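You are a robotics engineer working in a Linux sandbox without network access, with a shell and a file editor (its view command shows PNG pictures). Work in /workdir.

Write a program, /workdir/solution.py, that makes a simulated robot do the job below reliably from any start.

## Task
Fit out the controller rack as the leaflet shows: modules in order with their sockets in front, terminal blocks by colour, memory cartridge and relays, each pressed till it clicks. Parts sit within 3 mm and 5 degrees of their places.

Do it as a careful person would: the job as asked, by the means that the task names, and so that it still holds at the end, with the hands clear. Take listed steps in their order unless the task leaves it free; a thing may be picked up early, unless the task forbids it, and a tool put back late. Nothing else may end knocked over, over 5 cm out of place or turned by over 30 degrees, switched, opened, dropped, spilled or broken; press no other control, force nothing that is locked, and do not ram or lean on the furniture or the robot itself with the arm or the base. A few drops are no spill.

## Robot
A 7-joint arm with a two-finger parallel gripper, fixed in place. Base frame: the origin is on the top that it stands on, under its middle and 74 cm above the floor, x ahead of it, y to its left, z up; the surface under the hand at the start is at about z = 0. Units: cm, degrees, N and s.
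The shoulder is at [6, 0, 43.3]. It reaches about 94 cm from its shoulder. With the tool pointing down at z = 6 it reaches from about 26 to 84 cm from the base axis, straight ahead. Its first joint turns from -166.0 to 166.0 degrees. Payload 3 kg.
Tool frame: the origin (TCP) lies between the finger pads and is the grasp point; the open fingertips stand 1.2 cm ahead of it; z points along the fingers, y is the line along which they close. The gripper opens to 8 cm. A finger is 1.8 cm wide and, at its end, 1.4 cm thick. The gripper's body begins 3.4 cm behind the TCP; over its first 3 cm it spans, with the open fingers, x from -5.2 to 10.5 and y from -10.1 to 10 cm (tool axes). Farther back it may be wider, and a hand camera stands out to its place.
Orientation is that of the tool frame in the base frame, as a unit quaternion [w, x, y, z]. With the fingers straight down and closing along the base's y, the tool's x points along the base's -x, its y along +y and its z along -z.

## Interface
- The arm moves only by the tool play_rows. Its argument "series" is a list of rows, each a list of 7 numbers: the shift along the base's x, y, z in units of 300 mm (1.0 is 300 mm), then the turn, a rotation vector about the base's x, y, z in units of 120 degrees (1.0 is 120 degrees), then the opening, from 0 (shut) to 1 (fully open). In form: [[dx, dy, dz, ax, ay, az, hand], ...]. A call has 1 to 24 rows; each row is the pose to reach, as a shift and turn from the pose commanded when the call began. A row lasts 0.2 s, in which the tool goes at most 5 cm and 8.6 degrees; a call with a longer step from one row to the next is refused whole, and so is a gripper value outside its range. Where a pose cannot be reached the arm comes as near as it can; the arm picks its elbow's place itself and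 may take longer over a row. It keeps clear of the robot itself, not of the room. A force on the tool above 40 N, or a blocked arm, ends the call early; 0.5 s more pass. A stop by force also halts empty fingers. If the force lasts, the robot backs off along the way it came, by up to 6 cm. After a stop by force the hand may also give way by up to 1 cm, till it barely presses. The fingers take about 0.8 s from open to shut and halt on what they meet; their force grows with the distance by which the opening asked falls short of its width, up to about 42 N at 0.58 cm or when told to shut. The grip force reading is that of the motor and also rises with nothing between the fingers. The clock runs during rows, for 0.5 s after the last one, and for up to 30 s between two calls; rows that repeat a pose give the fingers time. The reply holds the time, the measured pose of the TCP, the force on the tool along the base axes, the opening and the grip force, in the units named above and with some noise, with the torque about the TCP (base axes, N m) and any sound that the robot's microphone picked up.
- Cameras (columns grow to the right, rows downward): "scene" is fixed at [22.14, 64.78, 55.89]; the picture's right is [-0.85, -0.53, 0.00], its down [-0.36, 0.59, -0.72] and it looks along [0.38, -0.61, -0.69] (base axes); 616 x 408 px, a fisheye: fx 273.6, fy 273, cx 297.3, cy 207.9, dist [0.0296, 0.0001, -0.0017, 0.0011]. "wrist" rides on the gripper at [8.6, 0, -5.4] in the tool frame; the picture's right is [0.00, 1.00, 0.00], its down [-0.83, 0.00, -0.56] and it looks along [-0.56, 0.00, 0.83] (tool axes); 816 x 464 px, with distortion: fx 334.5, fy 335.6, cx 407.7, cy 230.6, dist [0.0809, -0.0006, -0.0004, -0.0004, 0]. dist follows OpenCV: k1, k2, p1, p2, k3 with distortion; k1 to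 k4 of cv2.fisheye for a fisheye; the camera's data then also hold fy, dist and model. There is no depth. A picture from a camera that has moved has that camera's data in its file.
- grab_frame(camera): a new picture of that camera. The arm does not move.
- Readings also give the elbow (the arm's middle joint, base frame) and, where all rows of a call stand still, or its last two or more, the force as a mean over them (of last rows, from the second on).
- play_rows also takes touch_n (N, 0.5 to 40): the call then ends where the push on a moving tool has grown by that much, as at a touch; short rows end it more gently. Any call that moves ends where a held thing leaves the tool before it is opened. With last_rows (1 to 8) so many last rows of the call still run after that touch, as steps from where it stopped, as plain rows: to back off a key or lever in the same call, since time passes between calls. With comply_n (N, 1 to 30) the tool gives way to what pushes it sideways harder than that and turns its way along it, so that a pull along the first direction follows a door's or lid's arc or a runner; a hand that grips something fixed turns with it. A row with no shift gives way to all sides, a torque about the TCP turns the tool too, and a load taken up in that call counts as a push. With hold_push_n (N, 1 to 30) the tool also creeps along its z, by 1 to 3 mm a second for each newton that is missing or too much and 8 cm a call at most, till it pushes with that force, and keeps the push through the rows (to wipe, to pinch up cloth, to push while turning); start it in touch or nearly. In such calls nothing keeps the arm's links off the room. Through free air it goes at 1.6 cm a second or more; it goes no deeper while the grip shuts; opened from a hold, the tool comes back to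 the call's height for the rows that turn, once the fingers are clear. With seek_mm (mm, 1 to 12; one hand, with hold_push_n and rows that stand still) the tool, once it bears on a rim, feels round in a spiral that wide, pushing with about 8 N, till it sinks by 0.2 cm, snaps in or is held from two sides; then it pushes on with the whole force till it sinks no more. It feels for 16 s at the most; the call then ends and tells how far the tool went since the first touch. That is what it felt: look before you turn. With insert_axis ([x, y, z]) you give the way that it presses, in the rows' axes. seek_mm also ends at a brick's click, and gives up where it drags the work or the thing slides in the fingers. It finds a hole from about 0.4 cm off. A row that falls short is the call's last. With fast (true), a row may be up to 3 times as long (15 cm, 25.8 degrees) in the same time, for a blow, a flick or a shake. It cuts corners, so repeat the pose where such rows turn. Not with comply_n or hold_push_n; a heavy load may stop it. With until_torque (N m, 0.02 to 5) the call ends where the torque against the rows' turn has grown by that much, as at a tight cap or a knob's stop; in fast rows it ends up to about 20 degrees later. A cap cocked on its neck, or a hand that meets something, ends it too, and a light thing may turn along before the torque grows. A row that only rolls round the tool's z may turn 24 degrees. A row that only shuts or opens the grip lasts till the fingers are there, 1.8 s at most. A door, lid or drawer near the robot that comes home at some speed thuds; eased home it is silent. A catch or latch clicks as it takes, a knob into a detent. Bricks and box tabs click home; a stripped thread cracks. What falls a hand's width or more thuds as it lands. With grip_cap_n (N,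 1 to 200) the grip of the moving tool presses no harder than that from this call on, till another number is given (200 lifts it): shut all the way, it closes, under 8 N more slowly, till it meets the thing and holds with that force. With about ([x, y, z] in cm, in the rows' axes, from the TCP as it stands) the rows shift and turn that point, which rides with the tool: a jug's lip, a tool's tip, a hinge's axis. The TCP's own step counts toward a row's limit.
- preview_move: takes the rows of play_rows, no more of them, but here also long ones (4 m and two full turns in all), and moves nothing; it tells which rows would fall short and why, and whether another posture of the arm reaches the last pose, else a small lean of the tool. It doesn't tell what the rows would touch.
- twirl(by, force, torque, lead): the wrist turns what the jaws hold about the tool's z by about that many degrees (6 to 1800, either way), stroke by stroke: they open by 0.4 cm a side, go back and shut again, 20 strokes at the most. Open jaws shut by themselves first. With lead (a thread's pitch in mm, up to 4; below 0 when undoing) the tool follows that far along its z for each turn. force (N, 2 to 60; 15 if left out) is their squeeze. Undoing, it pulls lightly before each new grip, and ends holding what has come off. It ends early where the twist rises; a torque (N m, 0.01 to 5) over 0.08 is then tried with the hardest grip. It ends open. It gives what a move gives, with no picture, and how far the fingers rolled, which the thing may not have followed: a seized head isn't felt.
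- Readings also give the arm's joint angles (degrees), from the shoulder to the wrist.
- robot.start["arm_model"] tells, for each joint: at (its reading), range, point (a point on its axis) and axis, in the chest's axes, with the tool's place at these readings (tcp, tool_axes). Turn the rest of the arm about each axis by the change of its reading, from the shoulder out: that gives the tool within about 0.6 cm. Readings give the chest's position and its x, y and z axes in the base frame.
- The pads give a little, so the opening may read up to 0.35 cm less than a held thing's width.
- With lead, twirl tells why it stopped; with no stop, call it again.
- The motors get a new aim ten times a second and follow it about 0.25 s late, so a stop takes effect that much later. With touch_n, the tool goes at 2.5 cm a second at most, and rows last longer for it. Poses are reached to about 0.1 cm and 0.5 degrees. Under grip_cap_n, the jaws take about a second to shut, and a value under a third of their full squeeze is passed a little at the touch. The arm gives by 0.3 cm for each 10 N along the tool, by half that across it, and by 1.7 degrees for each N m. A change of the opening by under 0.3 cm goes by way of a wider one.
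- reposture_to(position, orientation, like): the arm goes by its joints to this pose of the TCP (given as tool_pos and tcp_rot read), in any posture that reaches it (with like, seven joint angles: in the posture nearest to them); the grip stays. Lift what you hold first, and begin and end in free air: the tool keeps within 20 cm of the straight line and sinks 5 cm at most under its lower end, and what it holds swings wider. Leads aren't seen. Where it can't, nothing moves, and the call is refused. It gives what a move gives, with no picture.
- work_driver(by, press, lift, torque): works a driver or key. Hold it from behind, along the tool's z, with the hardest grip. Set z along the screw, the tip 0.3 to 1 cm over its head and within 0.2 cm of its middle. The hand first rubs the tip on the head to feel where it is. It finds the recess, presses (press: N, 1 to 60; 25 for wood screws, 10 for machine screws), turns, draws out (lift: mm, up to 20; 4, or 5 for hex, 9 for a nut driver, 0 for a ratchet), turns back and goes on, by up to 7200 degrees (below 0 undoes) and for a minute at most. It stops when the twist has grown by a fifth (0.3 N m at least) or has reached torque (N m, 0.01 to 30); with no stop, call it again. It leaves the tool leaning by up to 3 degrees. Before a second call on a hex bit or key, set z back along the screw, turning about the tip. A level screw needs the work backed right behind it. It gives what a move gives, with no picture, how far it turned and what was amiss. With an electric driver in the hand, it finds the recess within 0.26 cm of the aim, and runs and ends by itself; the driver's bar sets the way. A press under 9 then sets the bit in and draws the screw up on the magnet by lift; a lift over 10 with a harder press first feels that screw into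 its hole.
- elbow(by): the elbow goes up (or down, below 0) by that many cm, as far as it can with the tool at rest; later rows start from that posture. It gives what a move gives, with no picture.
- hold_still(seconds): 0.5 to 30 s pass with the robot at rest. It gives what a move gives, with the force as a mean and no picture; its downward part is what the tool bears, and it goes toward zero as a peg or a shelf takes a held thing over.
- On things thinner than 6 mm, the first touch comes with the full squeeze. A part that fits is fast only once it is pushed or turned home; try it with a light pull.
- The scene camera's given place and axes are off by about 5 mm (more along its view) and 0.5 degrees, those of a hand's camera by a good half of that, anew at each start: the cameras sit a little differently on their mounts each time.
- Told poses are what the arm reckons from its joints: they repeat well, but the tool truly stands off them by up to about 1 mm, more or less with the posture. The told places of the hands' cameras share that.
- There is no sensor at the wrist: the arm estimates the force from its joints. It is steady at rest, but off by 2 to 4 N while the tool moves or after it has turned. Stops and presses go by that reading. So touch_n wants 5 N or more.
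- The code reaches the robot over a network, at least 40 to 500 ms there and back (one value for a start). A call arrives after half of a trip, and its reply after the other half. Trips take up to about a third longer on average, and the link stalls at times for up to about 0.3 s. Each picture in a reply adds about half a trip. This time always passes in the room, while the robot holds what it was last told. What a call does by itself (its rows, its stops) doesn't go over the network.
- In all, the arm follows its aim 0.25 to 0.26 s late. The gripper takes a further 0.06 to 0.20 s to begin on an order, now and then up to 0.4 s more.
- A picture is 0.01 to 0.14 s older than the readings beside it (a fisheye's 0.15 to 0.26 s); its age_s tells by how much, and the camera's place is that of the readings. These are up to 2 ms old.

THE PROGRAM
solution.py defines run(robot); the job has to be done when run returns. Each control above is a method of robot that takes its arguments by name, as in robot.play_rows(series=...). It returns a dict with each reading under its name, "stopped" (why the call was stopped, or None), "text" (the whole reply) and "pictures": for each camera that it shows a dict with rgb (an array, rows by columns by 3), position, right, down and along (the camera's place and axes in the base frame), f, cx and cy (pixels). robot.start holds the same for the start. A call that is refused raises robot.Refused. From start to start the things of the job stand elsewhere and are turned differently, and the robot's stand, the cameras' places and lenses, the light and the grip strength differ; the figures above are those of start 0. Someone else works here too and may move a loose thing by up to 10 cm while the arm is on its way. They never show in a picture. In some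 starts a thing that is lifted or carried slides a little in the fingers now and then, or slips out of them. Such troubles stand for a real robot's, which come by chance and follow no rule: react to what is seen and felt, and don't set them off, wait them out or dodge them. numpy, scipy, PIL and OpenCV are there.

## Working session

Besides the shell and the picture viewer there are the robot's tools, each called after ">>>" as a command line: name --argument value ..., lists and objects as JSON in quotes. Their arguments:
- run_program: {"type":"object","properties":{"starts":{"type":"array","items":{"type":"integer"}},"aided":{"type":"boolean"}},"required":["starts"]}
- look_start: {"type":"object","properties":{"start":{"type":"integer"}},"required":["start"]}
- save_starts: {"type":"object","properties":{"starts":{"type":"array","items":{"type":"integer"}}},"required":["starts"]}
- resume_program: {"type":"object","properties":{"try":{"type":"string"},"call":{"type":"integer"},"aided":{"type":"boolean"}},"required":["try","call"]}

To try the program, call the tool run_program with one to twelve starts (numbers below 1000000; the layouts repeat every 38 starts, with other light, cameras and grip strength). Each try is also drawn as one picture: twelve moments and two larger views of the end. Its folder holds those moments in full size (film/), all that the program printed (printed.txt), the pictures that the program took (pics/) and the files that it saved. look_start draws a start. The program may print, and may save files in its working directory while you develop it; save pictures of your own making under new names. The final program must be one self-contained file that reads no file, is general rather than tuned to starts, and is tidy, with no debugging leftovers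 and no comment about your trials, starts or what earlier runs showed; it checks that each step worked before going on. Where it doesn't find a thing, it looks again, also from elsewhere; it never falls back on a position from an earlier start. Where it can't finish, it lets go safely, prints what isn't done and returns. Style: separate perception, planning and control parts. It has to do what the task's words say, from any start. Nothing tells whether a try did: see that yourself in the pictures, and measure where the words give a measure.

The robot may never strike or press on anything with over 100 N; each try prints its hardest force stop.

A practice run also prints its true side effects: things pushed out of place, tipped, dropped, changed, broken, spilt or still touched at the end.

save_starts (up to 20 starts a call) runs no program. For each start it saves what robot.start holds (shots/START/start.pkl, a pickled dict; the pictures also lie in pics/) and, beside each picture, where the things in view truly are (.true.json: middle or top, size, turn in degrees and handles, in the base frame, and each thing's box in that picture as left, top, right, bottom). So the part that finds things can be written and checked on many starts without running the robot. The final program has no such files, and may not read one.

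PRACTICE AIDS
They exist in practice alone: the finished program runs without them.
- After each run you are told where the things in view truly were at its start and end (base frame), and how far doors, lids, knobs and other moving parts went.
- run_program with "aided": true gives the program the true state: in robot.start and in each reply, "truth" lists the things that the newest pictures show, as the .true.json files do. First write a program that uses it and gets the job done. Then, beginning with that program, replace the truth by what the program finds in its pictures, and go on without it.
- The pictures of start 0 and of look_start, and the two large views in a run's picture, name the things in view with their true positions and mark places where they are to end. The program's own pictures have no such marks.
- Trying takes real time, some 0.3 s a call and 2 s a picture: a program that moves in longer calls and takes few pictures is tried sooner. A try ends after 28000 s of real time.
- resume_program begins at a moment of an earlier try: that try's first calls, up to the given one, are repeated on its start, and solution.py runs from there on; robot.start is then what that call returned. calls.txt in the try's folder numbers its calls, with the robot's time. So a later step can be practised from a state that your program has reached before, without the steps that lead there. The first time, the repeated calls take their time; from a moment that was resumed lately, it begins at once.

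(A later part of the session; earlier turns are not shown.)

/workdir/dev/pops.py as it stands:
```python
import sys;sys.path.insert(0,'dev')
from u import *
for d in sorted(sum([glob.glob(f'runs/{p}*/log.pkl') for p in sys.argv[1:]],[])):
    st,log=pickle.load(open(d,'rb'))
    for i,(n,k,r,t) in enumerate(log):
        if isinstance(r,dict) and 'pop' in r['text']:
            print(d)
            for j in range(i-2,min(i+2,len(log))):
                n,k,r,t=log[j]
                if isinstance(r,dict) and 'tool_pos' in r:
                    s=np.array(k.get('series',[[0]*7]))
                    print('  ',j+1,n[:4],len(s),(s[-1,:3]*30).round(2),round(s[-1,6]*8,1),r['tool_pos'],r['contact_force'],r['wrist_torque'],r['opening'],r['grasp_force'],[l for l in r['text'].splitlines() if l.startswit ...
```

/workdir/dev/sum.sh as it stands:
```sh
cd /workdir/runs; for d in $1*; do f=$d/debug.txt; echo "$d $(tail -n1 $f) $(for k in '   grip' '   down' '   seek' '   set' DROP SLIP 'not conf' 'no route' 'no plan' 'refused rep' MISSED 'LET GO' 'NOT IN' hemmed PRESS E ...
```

>>> run_program --starts '[1000,1001,1002,1003,1004,1005,1006,1007,1008,1009,1010,1011]'

```text
start 1000: the program ran to its end; ended at 387 s after 241 calls; force stops 0; side effects: none; picture: runs/022_start1000/film.png
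truly, at the start (base frame, cm): power supply module middle [37.0, 10.6, 3.1], turned -88.0 degrees; processor module middle [29.4, 67.4, 3.1], turned -56.0 degrees; input module middle [34.5, 18.8, 3.1], turned -75.0 degrees; output module middle [31.4, 56.2, 3.1], turned -96.0 degrees; safety module middle [32.8, 50.3, 3.1], turned -70.0 degrees; red terminal block middle [33.9, 61.3, 1.3], turned -114.0 degrees; blue terminal block middle [8.3, 69.2, 1.3], turned 91.0 degrees; green terminal block middle [35.5, 24.8, 1.3], turned 10.0 degrees; yellow terminal block middle [16.9, 22.9, 1.3], turned -120.0 degrees; memory cartridge middle [36.2, 43.3, 1.4], turned 53.0 degrees; relay middle [34.0, 34.9, 2.1], turned 125.0 degrees; relay middle [39.3, 37.9, 2.1], turned -63.0 degrees; leaflet middle [55.6, 35.5, 13.3], turned -82.0 degrees
truly, at the end (base frame, cm): power supply module middle [24.0, 50.4, 4.5], turned -90.0 degrees; processor module middle [24.0, 47.0, 4.5], turned -90.0 degrees; input module middle [24.0, 43.6, 4.5], turned -90.0 degrees; output module middle [24.0, 40.2, 4.5], turned -90.0 degrees; safety module middle [24.0, 36.8, 4.5], turned -90.0 degrees; red terminal block middle [22.4, 50.4, 8.2], turned -90.0 degrees; blue terminal block middle [22.4, 43.6, 8.2], turned 90.0 degrees; green terminal block middle [22.4, 40.2, 8.2], turned 91.0 degrees; yellow terminal block middle [22.4, 36.8, 8.2], turned -90.0 degrees; memory cartridge middle [22.4, 47.1, 8.2], turned 90.0 degrees; relay middle [24.0, 28.8, 3.5], turned 90.0 degrees; relay middle [24.0, 33.0, 3.5], turned -90.0 degrees; leaflet middle [55.6, 35.5, 13.3], turned -82.0 degrees
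All parts are fitted.

start 1001: the program ran to its end; ended at 384 s after 238 calls; force stops 0; side effects: none; picture: runs/022_start1001/film.png
truly, at the start (base frame, cm): power supply module middle [32.1, 20.8, 3.1], turned -56.0 degrees; processor module middle [26.7, 81.8, 3.1], turned -104.0 degrees; input module middle [29.0, 29.3, 3.1], turned -37.0 degrees; output module middle [32.8, 61.3, 3.1], turned -83.0 degrees; safety module middle [32.5, 55.3, 3.1], turned -86.0 degrees; red terminal block middle [26.5, 68.0, 1.3], turned 154.0 degrees; blue terminal block middle [13.8, 73.5, 1.3], turned -81.0 degrees; green terminal block middle [11.3, 42.4, 1.3], turned -62.0 degrees; yellow terminal block middle [17.4, 32.9, 1.3], turned -92.0 degrees; memory cartridge middle [33.4, 50.6, 1.4], turned 60.0 degrees; relay middle [34.9, 42.6, 2.1], turned -72.0 degrees; relay middle [35.4, 33.2, 2.1], turned -137.0 degrees; leaflet middle [53.4, 53.8, 13.3], turned -82.0 degrees
truly, at the end (base frame, cm): power supply module middle [24.0, 60.4, 4.5], turned -90.0 degrees; processor module middle [24.0, 57.0, 4.5], turned -90.0 degrees; input module middle [24.0, 53.6, 4.5], turned -90.0 degrees; output module middle [24.0, 50.2, 4.5], turned -90.0 degrees; safety module middle [24.0, 46.8, 4.5], turned -90.0 degrees; red terminal block middle [22.4, 60.4, 8.2], turned 90.0 degrees; blue terminal block middle [22.4, 53.6, 8.2], turned -90.0 degrees; green terminal block middle [22.4, 50.2, 8.2], turned -90.0 degrees; yellow terminal block middle [22.4, 46.8, 8.2], turned -90.0 degrees; memory cartridge middle [22.4, 57.1, 8.3], turned -90.0 degrees; relay middle [24.0, 43.0, 3.5], turned 90.0 degrees; relay middle [24.0, 38.8, 3.5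], turned 90.0 degrees; leaflet middle [53.4, 53.8, 13.3], turned -82.0 degrees
All parts are fitted.

start 1002: the program ran to its end; ended at 436 s after 277 calls; force stops 0; side effects: none; picture: runs/022_start1002/film.png
truly, at the start (base frame, cm): power supply module middle [30.5, 23.8, 3.1], turned -114.0 degrees; processor module middle [32.0, 80.6, 3.1], turned -60.0 degrees; input module middle [27.0, 33.3, 3.1], turned -85.0 degrees; output module middle [33.0, 68.9, 3.1], turned -93.0 degrees; safety module middle [32.3, 62.3, 3.1], turned -88.0 degrees; red terminal block middle [14.9, 58.1, 1.3], turned 146.0 degrees; blue terminal block middle [7.2, 76.0, 1.3], turned -103.0 degrees; green terminal block middle [11.9, 41.5, 1.3], turned -93.0 degrees; yellow terminal block middle [19.0, 19.9, 1.3], turned -77.0 degrees; memory cartridge middle [34.6, 45.6, 1.4], turned 57.0 degrees; relay middle [37.2, 50.1, 2.1], turned -90.0 degrees; relay middle [34.8, 32.2, 2.1], turned -180.0 degrees
truly, at the end (base frame, cm): power supply module middle [24.0, 60.4, 4.5], turned -90.0 degrees; processor module middle [24.0, 57.0, 4.5], turned -90.0 degrees; input module middle [24.0, 53.6, 4.5], turned -90.0 degrees; output module middle [24.0, 50.2, 4.5], turned -90.0 degrees; safety module middle [24.0, 46.8, 4.5], turned -90.0 degrees; red terminal block middle [22.4, 60.5, 8.2], turned 90.0 degrees; blue terminal block middle [22.4, 53.7, 8.2], turned -90.0 degrees; green terminal block middle [22.4, 50.3, 8.2], turned -90.0 degrees; yellow terminal block middle [22.4, 46.8, 8.2], turned -90.0 degrees; memory cartridge middle [22.4, 57.1, 8.3], turned -90.0 degrees; relay middle [24.1, 38.8, 3.5], turned 90.0 degrees; relay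 middle [24.0, 43.0, 3.5], turned 90.0 degrees; leaflet middle [53.5, 52.5, 13.3], turned -80.0 degrees
All parts are fitted.

start 1003: the program ran to its end; ended at 480 s after 249 calls; force stops 0; side effects: none; picture: runs/022_start1003/film.png
truly, at the start (base frame, cm): power supply module middle [8.1, 34.7, 3.1], turned 167.0 degrees; processor module middle [65.8, 27.4, 3.1], turned 146.0 degrees; input module middle [20.2, 25.9, 3.1], turned -175.0 degrees; output module middle [59.5, 29.5, 3.1], turned 180.0 degrees; safety module middle [53.0, 26.0, 3.1], turned 122.0 degrees; red terminal block middle [61.6, 38.1, 1.3], turned 71.0 degrees; blue terminal block middle [56.9, 46.2, 1.3], turned -174.0 degrees; green terminal block middle [34.1, 53.2, 1.3], turned 159.0 degrees; yellow terminal block middle [15.9, 38.9, 1.3], turned -171.0 degrees; memory cartridge middle [41.3, 24.4, 1.4], turned 149.0 degrees; relay middle [35.2, 22.7, 2.1], turned 36.0 degrees; relay middle [28.6, 23.9, 2.1], turned 151.0 degrees; leaflet middle [43.0, 5.4, 13.3], turned 170.0 degrees
truly, at the end (base frame, cm): power supply module middle [50.4, 36.0, 4.5], turned 180.0 degrees; processor module middle [47.0, 36.0, 4.5], turned 180.0 degrees; input module middle [43.6, 36.0, 4.6], turned -180.0 degrees; output module middle [40.2, 36.0, 4.5], turned 180.0 degrees; safety module middle [36.8, 36.0, 4.5], turned 180.0 degrees; red terminal block middle [50.5, 37.6, 8.2], turned 0.0 degrees; blue terminal block middle [43.6, 37.7, 8.2], turned 180.0 degrees; green terminal block middle [40.2, 37.6, 8.2], turned 180.0 degrees; yellow terminal block middle [36.8, 37.6, 8.2], turned -180.0 degrees; memory cartridge middle [47.0, 37.6, 8.2], turned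 180.0 degrees; relay middle [28.8, 36.0, 3.5], turned -180.0 degrees; relay middle [33.0, 36.0, 3.5], turned -180.0 degrees; leaflet middle [43.0, 5.4, 13.3], turned 170.0 degrees
All parts are fitted.

start 1004: the program ran to its end; ended at 524 s after 301 calls; force stops 0; side effects: none; picture: runs/022_start1004/film.png
truly, at the start (base frame, cm): power supply module middle [30.7, 15.5, 3.1], turned -114.0 degrees; processor module middle [39.1, 65.5, 3.1], turned -92.0 degrees; input module middle [29.9, 23.9, 3.1], turned -97.0 degrees; output module middle [31.1, 66.2, 3.1], turned -78.0 degrees; safety module middle [41.1, 52.4, 3.1], turned -87.0 degrees; red terminal block middle [14.3, 60.4, 1.3], turned -95.0 degrees; blue terminal block middle [24.8, 74.6, 1.3], turned -100.0 degrees; green terminal block middle [32.8, 38.2, 1.3], turned -100.0 degrees; yellow terminal block middle [14.6, 30.0, 1.3], turned 54.0 degrees; memory cartridge middle [33.6, 45.7, 1.4], turned -54.0 degrees; relay middle [38.1, 44.3, 2.1], turned -107.0 degrees; relay middle [33.2, 30.8, 2.1], turned 138.0 degrees
truly, at the end (base frame, cm): power supply module middle [24.0, 55.5, 4.5], turned -90.0 degrees; processor module middle [24.0, 52.0, 4.5], turned -90.0 degrees; input module middle [24.0, 48.6, 4.5], turned -90.0 degrees; output module middle [24.0, 45.2, 4.5], turned -90.0 degrees; safety module middle [24.0, 41.8, 4.5], turned -90.0 degrees; red terminal block middle [22.4, 55.5, 8.2], turned -89.0 degrees; blue terminal block middle [22.4, 48.6, 8.2], turned 90.0 degrees; green terminal block middle [22.4, 45.2, 8.2], turned -90.0 degrees; yellow terminal block middle [22.4, 41.8, 8.2], turned -90.0 degrees; memory cartridge middle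 [22.4, 52.1, 8.3], turned -90.0 degrees; relay middle [24.0, 38.0, 3.5], turned 90.0 degrees; relay middle [24.0, 33.8, 3.5], turned 90.0 degrees; leaflet middle [58.1, 50.1, 13.3], turned -92.0 degrees
All parts are fitted.

start 1005: the program ran to its end; ended at 363 s after 236 calls; force stops 0; side effects: none; picture: runs/022_start1005/film.png
truly, at the start (base frame, cm): power supply module middle [38.1, 11.0, 3.1], turned -99.0 degrees; processor module middle [28.2, 66.0, 3.1], turned -92.0 degrees; input module middle [27.5, 15.8, 3.1], turned -99.0 degrees; output module middle [33.6, 56.9, 3.1], turned -19.0 degrees; safety module middle [33.1, 49.3, 3.1], turned -90.0 degrees; red terminal block middle [13.6, 51.7, 1.3], turned -69.0 degrees; blue terminal block middle [20.5, 64.7, 1.3], turned -122.0 degrees; green terminal block middle [9.5, 31.4, 1.3], turned 42.0 degrees; yellow terminal block middle [25.2, 21.2, 1.3], turned -104.0 degrees; memory cartridge middle [38.4, 44.9, 1.4], turned -76.0 degrees; relay middle [36.4, 37.3, 2.1], turned -44.0 degrees; relay middle [32.3, 21.7, 2.1], turned -101.0 degrees
truly, at the end (base frame, cm): power supply module middle [24.0, 50.4, 4.5], turned -90.0 degrees; processor module middle [24.0, 47.0, 4.5], turned -90.0 degrees; input module middle [24.0, 43.6, 4.5], turned -90.0 degrees; output module middle [24.0, 40.2, 4.5], turned -90.0 degrees; safety module middle [24.0, 36.8, 4.5], turned -90.0 degrees; red terminal block middle [22.4, 50.4, 8.2], turned -90.0 degrees; blue terminal block middle [22.4, 43.6, 8.2], turned -90.0 degrees; green terminal block middle [22.4, 40.2, 8.2], turned 90.0 degrees; yellow terminal block middle [22.4, 36.8, 8.2], turned -90.0 degrees;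 memory cartridge middle [22.4, 47.1, 8.3], turned -90.0 degrees; relay middle [24.0, 28.8, 3.5], turned -90.0 degrees; relay middle [24.0, 33.0, 3.5], turned 90.0 degrees; leaflet middle [51.8, 39.8, 13.3], turned -87.0 degrees
All parts are fitted.

start 1006: the program ran to its end; ended at 470 s after 286 calls; force stops 0; side effects: none; picture: runs/022_start1006/film.png
truly, at the start (base frame, cm): power supply module middle [25.4, -2.4, 3.1], turned -152.0 degrees; processor module middle [65.9, 40.3, 3.1], turned -167.0 degrees; input module middle [31.4, 3.4, 3.1], turned -130.0 degrees; output module middle [63.0, 27.3, 3.1], turned -149.0 degrees; safety module middle [56.9, 23.0, 3.1], turned -15.0 degrees; red terminal block middle [42.0, 44.6, 1.3], turned -127.0 degrees; blue terminal block middle [50.7, 35.4, 1.3], turned -136.0 degrees; green terminal block middle [27.4, 20.7, 1.3], turned -62.0 degrees; yellow terminal block middle [15.5, 17.3, 1.3], turned -130.0 degrees; memory cartridge middle [46.8, 14.8, 1.4], turned -62.0 degrees; relay middle [49.2, 19.3, 2.1], turned -151.0 degrees; relay middle [43.7, 9.1, 2.1], turned -169.0 degrees; leaflet middle [56.5, -5.5, 13.3], turned -150.0 degrees
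truly, at the end (base frame, cm): power supply module middle [49.1, 29.3, 4.5], turned -135.0 degrees; processor module middle [46.7, 26.9, 4.5], turned -135.0 degrees; input module middle [44.3, 24.5, 4.5], turned -135.0 degrees; output module middle [41.9, 22.1, 4.5], turned -135.0 degrees; safety module middle [39.5, 19.7, 4.5], turned -135.0 degrees; red terminal block middle [47.9, 30.5, 8.2], turned -135.0 degrees; blue terminal block middle [43.1, 25.7, 8.2], turned -135.0 degrees; green terminal block middle [40.8, 23.3, 8.2], turned -135.0 degrees; yellow terminal block middle [38.3, 20.8, 8.2], turned -135.0 degrees; memory cartridge middle [45.6, 28.1, 8.3], turned -135.0 degrees; relay middle [33.9, 13.9, 3.5], turned -135.0 degrees; relay middle [36.8, 17.0, 3.5], turned -135.0 degrees; leaflet middle [56.5, -5.5, 13.3], turned -150.0 degrees
All parts are fitted.

start 1007: the program ran to its end; ended at 458 s after 250 calls; force stops 0; side effects: none; picture: runs/022_start1007/film.png
truly, at the start (base frame, cm): power supply module middle [32.3, 21.2, 3.1], turned -62.0 degrees; processor module middle [26.5, 80.2, 3.1], turned -99.0 degrees; input module middle [38.2, 29.1, 3.1], turned -106.0 degrees; output module middle [33.3, 73.3, 3.1], turned -62.0 degrees; safety module middle [37.6, 57.9, 3.1], turned -63.0 degrees; red terminal block middle [29.5, 65.4, 1.3], turned -123.0 degrees; blue terminal block middle [17.9, 78.7, 1.3], turned -100.0 degrees; green terminal block middle [33.6, 39.0, 1.3], turned 122.0 degrees; yellow terminal block middle [9.6, 22.2, 1.3], turned -78.0 degrees; memory cartridge middle [30.6, 50.1, 1.4], turned -94.0 degrees; relay middle [39.2, 43.7, 2.1], turned -119.0 degrees; relay middle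 [30.6, 32.9, 2.1], turned -75.0 degrees
truly, at the end (base frame, cm): power supply module middle [24.0, 60.4, 4.5], turned -90.0 degrees; processor module middle [24.0, 57.0, 4.5], turned -90.0 degrees; input module middle [24.0, 53.6, 4.5], turned -90.0 degrees; output module middle [24.0, 50.2, 4.5], turned -90.0 degrees; safety module middle [24.0, 46.8, 4.5], turned -90.0 degrees; red terminal block middle [22.4, 60.5, 8.2], turned -90.0 degrees; blue terminal block middle [22.4, 53.7, 8.2], turned 90.0 degrees; green terminal block middle [22.4, 50.2, 8.2], turned 90.0 degrees; yellow terminal block middle [22.4, 46.9, 8.2], turned -90.0 degrees; memory cartridge middle [22.4, 57.1, 8.2], turned 90.0 degrees; relay middle [24.0, 38.8, 3.5], turned -90.0 degrees; relay middle [24.0, 43.0, 3.5], turned 90.0 degrees; leaflet middle [55.9, 41.2, 13.3], turned -99.0 degrees
All parts are fitted.

start 1008: the program ran to its end; ended at 382 s after 237 calls; force stops 0; side effects: none; picture: runs/022_start1008/film.png
truly, at the start (base frame, cm): power supply module middle [45.2, 0.2, 3.1], turned -160.0 degrees; processor module middle [74.3, 34.0, 3.1], turned -174.0 degrees; input module middle [38.0, 6.5, 3.1], turned -147.0 degrees; output module middle [69.3, 28.0, 3.1], turned -124.0 degrees; safety module middle [53.1, 17.8, 3.1], turned -126.0 degrees; red terminal block middle [51.6, 48.1, 1.3], turned -138.0 degrees; blue terminal block middle [63.0, 31.8, 1.3], turned -163.0 degrees; green terminal block middle [30.4, 14.3, 1.3], turned -121.0 degrees; yellow terminal block middle [18.7, 17.3, 1.3], turned -149.0 degrees; memory cartridge middle [59.2, 25.8, 1.4], turned 83.0 degrees; relay middle [59.7, 18.3, 2.1], turned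 62.0 degrees; relay middle [50.7, 10.4, 2.1], turned -139.0 degrees; leaflet middle [67.1, 0.9, 13.3], turned -136.0 degrees
truly, at the end (base frame, cm): power supply module middle [52.6, 32.8, 4.5], turned -135.0 degrees; processor module middle [50.2, 30.4, 4.5], turned -135.0 degrees; input module middle [47.8, 28.0, 4.5], turned -135.0 degrees; output module middle [45.4, 25.6, 4.5], turned -135.0 degrees; safety module middle [43.0, 23.2, 4.5], turned -135.0 degrees; red terminal block middle [51.5, 33.9, 8.2], turned -135.0 degrees; blue terminal block middle [46.7, 29.1, 8.2], turned -135.0 degrees; green terminal block middle [44.3, 26.8, 8.2], turned -136.0 degrees; yellow terminal block middle [41.9, 24.4, 8.2], turned -135.0 degrees; memory cartridge middle [49.1, 31.6, 8.2], turned 45.0 degrees; relay middle [40.3, 20.5, 3.5], turned -135.0 degrees; relay middle [37.3, 17.5, 3.5], turned -135.0 degrees; leaflet middle [67.1, 0.9, 13.3], turned -136.0 degrees
All parts are fitted.

start 1009: the program ran to its end; ended at 370 s after 232 calls; force stops 0; side effects: none; picture: runs/022_start1009/film.png
truly, at the start (base frame, cm): power supply module middle [39.6, 31.4, 3.1], turned -84.0 degrees; processor module middle [38.7, 75.3, 3.1], turned -105.0 degrees; input module middle [28.6, 31.5, 3.1], turned -71.0 degrees; output module middle [28.6, 73.1, 3.1], turned -97.0 degrees; safety module middle [35.7, 62.0, 3.1], turned -89.0 degrees; red terminal block middle [13.1, 68.4, 1.3], turned -58.0 degrees; blue terminal block middle [22.5, 73.1, 1.3], turned 41.0 degrees; green terminal block middle [14.7, 32.3, 1.3], turned -58.0 degrees; yellow terminal block middle [17.4, 23.8, 1.3], turned -90.0 degrees; memory cartridge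 middle [36.1, 52.8, 1.4], turned -96.0 degrees; relay middle [39.2, 48.6, 2.1], turned -105.0 degrees; relay middle [37.2, 41.8, 2.1], turned -109.0 degrees; leaflet middle [56.3, 39.8, 13.3], turned -86.0 degrees
truly, at the end (base frame, cm): power supply module middle [24.0, 60.4, 4.5], turned -90.0 degrees; processor module middle [24.0, 57.0, 4.5], turned -90.0 degrees; input module middle [24.0, 53.6, 4.5], turned -90.0 degrees; output module middle [24.0, 50.2, 4.5], turned -90.0 degrees; safety module middle [24.0, 46.8, 4.5], turned -90.0 degrees; red terminal block middle [22.4, 60.4, 8.2], turned -90.0 degrees; blue terminal block middle [22.4, 53.6, 8.2], turned -90.0 degrees; green terminal block middle [22.4, 50.2, 8.2], turned -90.0 degrees; yellow terminal block middle [22.4, 46.9, 8.2], turned -90.0 degrees; memory cartridge middle [22.4, 57.1, 8.2], turned -90.0 degrees; relay middle [24.0, 38.8, 3.5], turned -90.0 degrees; relay middle [24.0, 43.0, 3.5], turned 90.0 degrees; leaflet middle [56.3, 39.8, 13.3], turned -86.0 degrees
All parts are fitted.

start 1010: the program ran to its end; ended at 433 s after 249 calls; force stops 0; side effects: none; picture: runs/022_start1010/film.png
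truly, at the start (base frame, cm): power supply module middle [41.4, 24.7, 3.1], turned -66.0 degrees; processor module middle [38.9, 72.7, 3.1], turned -80.0 degrees; input module middle [29.0, 26.7, 3.1], turned -83.0 degrees; output module middle [30.3, 69.5, 3.1], turned -79.0 degrees; safety module middle [36.6, 62.6, 3.1], turned -78.0 degrees; red terminal block middle [16.3, 66.1, 1.3], turned 38.0 degrees; blue terminal block middle [31.8, 77.3, 1.3], turned -119.0 degrees; green terminal block middle [20.5, 30.2, 1.3], turned -98.0 degrees; yellow terminal block middle [14.4, 31.1, 1.3], turned -111.0 degrees; memory cartridge middle [33.5, 43.3, 1.4], turned 27.0 degrees; relay middle [28.6, 34.0, 2.1], turned -68.0 degrees; relay middle [40.5, 37.2, 2.1], turned -94.0 degrees; leaflet middle [57.1, 55.1, 13.3], turned -84.0 degrees
truly, at the end (base frame, cm): power supply module middle [24.0, 60.4, 4.5], turned -90.0 degrees; processor module middle [24.0, 57.0, 4.5], turned -90.0 degrees; input module middle [24.0, 53.6, 4.5], turned -90.0 degrees; output module middle [24.0, 50.2, 4.5], turned -90.0 degrees; safety module middle [24.0, 46.8, 4.5], turned -90.0 degrees; red terminal block middle [22.4, 60.4, 8.2], turned 90.0 degrees; blue terminal block middle [22.4, 53.7, 8.2], turned 90.0 degrees; green terminal block middle [22.4, 50.2, 8.2], turned -90.0 degrees; yellow terminal block middle [22.4, 46.8, 8.2], turned 90.0 degrees; memory cartridge middle [22.4, 57.1, 8.3], turned 90.0 degrees; relay middle [24.0, 38.8, 3.5], turned -90.0 degrees; relay middle [24.0, 43.0, 3.5], turned -90.0 degrees; leaflet middle [57.1, 55.1, 13.3], turned -84.0 degrees
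All parts are fitted.

start 1011: the program ran to its end; ended at 354 s after 222 calls; force stops 0; side effects: none; picture: runs/022_start1011/film.png
truly, at the start (base frame, cm): power supply module middle [11.0, -28.6, 3.1], turned 157.0 degrees; processor module middle [65.4, -38.4, 3.1], turned 152.0 degrees; input module middle [19.0, -31.3, 3.1], turned -173.0 degrees; output module middle [51.1, -35.7, 3.1], turned -146.0 degrees; safety module middle [44.5, -32.0, 3.1], turned 175.0 degrees; red terminal block middle [58.7, -10.8, 1.3], turned 172.0 degrees; blue terminal block middle [66.0, -16.4, 1.3], turned -153.0 degrees; green terminal block middle [21.8, -5.3, 1.3], turned 157.0 degrees; yellow terminal block middle [27.4, -6.6, 1.3], turned 69.0 degrees; memory cartridge middle [31.3, -26.9, 1.4], turned 173.0 degrees; relay middle [38.5, -34.5, 2.1], turned 166.0 degrees; relay middle [27.1, -30.2, 2.1], turned 178.0 degrees
truly, at the end (base frame, cm): power supply module middle [50.4, -19.0, 4.5], turned 180.0 degrees; processor module middle [47.0, -19.0, 4.5], turned -180.0 degrees; input module middle [43.6, -19.0, 4.5], turned -180.0 degrees; output module middle [40.2, -19.0, 4.5], turned -180.0 degrees; safety module middle [36.8, -19.0, 4.5], turned -180.0 degrees; red terminal block middle [50.4, -17.4, 8.2], turned -180.0 degrees; blue terminal block middle [43.6, -17.4, 8.2], turned -180.0 degrees; green terminal block middle [40.2, -17.4, 8.2], turned 179.0 degrees; yellow terminal block middle [36.8, -17.4, 8.2], turned 0.0 degrees; memory cartridge middle [47.0, -17.4, 8.2], turned 180.0 degrees; relay middle [28.8, -19.0, 3.5], turned -180.0 degrees; relay middle [33.0, -19.0, 3.5], turned 0.0 degrees; leaflet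 middle [49.6, -53.3, 13.3], turned 180.0 degrees
All parts are fitted.
```

```bash
cd /workdir && sh dev/sum.sh 022; python3 dev/pops.py 022 | tail; grep -h "in doubt\|thud\|crack" runs/022*/debug.txt | cut -c1-120 | sort | uniq -c | sort -rn | head
```

```text
022_start1000 real 472 cpu 32 calls 241 grip=13 down=12 set=1 refused rep=1 
022_start1001 real 461 cpu 35 calls 238 grip=13 down=12 seek=1 set=1 
022_start1002 real 533 cpu 40 calls 277 grip=15 down=12 set=3 
022_start1003 real 538 cpu 36 calls 249 grip=13 down=12 set=1 refused rep=1 
022_start1004 real 589 cpu 42 calls 301 grip=17 down=12 seek=1 set=3 SLIP=2 
022_start1005 real 430 cpu 30 calls 236 grip=13 down=12 set=1 
022_start1006 real 578 cpu 45 calls 286 grip=16 down=12 set=3 SLIP=1 
022_start1007 real 533 cpu 38 calls 250 grip=14 down=12 set=2 
022_start1008 real 432 cpu 28 calls 237 grip=13 down=12 set=1 
022_start1009 real 438 cpu 30 calls 232 grip=13 down=12 set=1 
022_start1010 real 509 cpu 33 calls 249 grip=13 down=13 set=1 
022_start1011 real 450 cpu 30 calls 222 grip=12 down=12 
      1 in doubt processor module
      1 in doubt output module
```

View /workdir/runs/022_start1004/film.png

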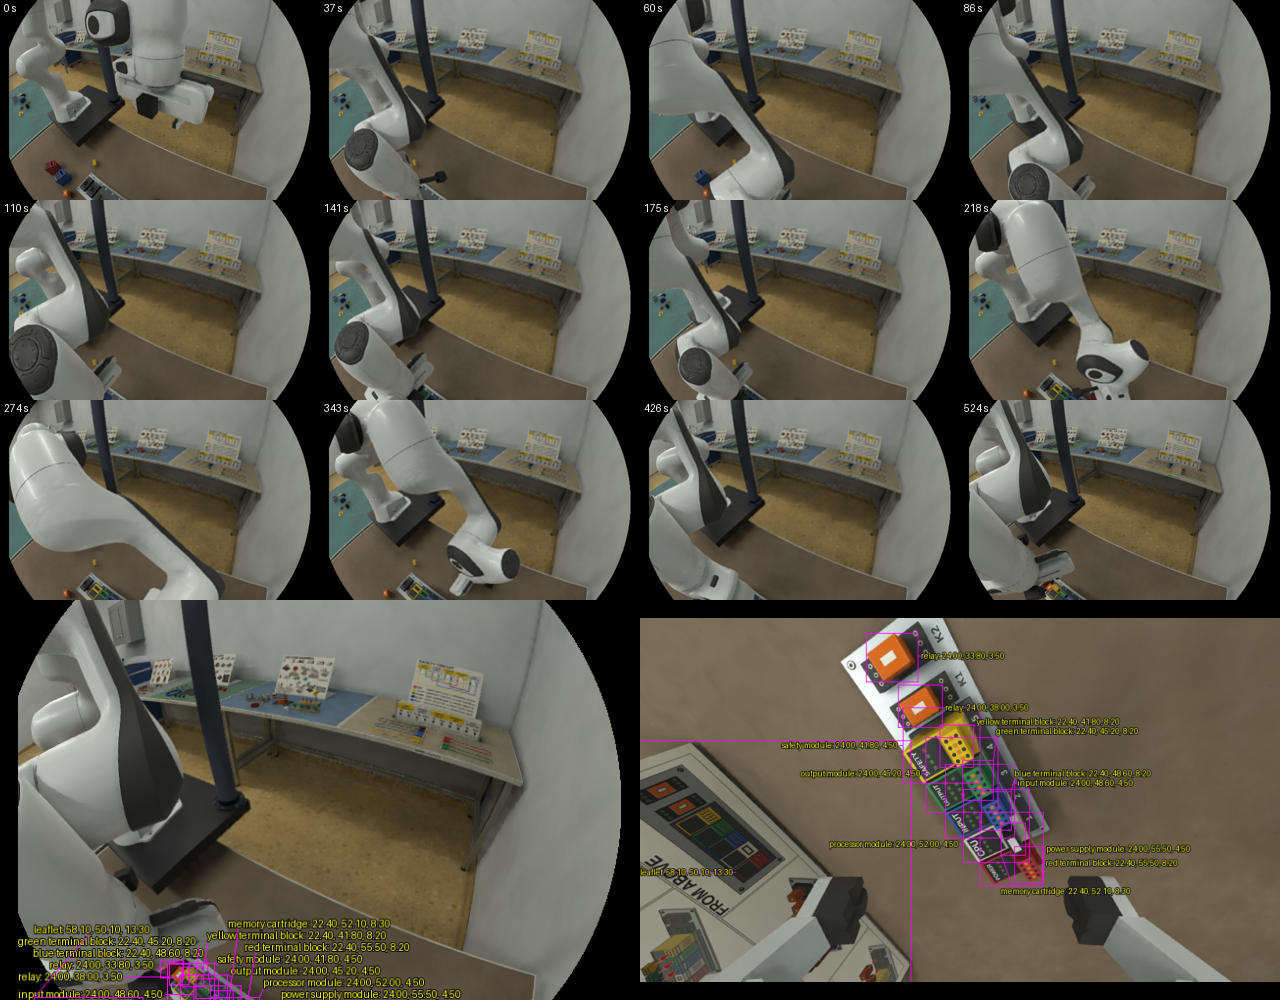

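```bash
cd /workdir && ls runs/022_start1004; grep -n -B3 -A3 SLIP runs/022_start1004/debug.txt | cut -c1-130; sed -n 40,52p runs/022_start1004/calls.txt | cut -c1-220; ls runs/022_start1004/pics | head -4; cat runs/022_start1004/pics/$(ls runs/022_start1004/pics | grep json | sed -n 5p) | cut -c1-600
```

```text
calls.txt
debug.txt
film
film.png
log.pkl
pics
printed.txt
solution.py
states.pkl
76-plan red terminal block 1.5 True [0.04 0.   2.4 ] [0. 1. 0.] [-0.14  0.   -0.99] 2.5 [ 82.  48.  -0. 101.  -0.  39.  -2.]
77-   grip 1.44 1.50 [ 0.01 -0.02 -0.01] [-2.4  0.5 -1.5]
78-deliver red terminal block 1.0 True [22.42 55.41 11.59] [ 74.  38.  -0. 113.  -3.  37. -13.]
79:SLIPPED red terminal block [22.46 55.45 11.59] 0.0
80-swing short [22.42 55.41 11.59] [22.46 55.45 11.59]
81-   [110 reposture_to: stopped: the held thing left the tool; reset]
82-swing short [22.49 55.49 15.65] [22.4  55.41 11.66]
--
86-look 119 [13.75 55.51  6.32]
87-plan red terminal block 29.5 False [-0.86  1.22  1.26] [0. 0. 1.] [ 0.41 -0.91  0.  ] 3.5 [ 91.  48.  -2. 105. -36.  52. -23.]
88-   grip 2.39 2.53 [0.02 0.01 0.05] [ 1.7 -2.3  1.4]
89:SLIPPED red terminal block [13.89 54.95  6.77] 0.0
90-   [123 reposture_to: stopped: the held thing left the tool; reset]
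91-swing short [12.88 54.9  21.37] [13.91 54.94  6.73]
92-look 127 [12.86 54.47 21.4 ]
40 78.0 s play_rows
41 79.1 s reposture_to
42 81.3 s reposture_to
43 82.5 s hold_still
44 82.7 s grab_frame
45 86.4 s play_rows
46 88.3 s play_rows
47 90.1 s play_rows
48 91.5 s play_rows
49 93.3 s play_rows
50 95.2 s play_rows
51 97.3 s reposture_to
52 98.4 s play_rows
000_scene.json
000_scene.png
000_wrist.json
000_wrist.png
{"position": [23.79, 35.64, 22.24], "right": [-1.0, 0.0018, 0.0005], "down": [0.0019, 0.8851, 0.4654], "along": [0.0004, 0.4654, -0.8851], "f": 334.5, "cx": 407.7, "cy": 230.6, "fy": 335.6, "dist": [0.0809, -0.0006, -0.0004, -0.0004, 0], "model": "radial", "age_s": 0.11}
```

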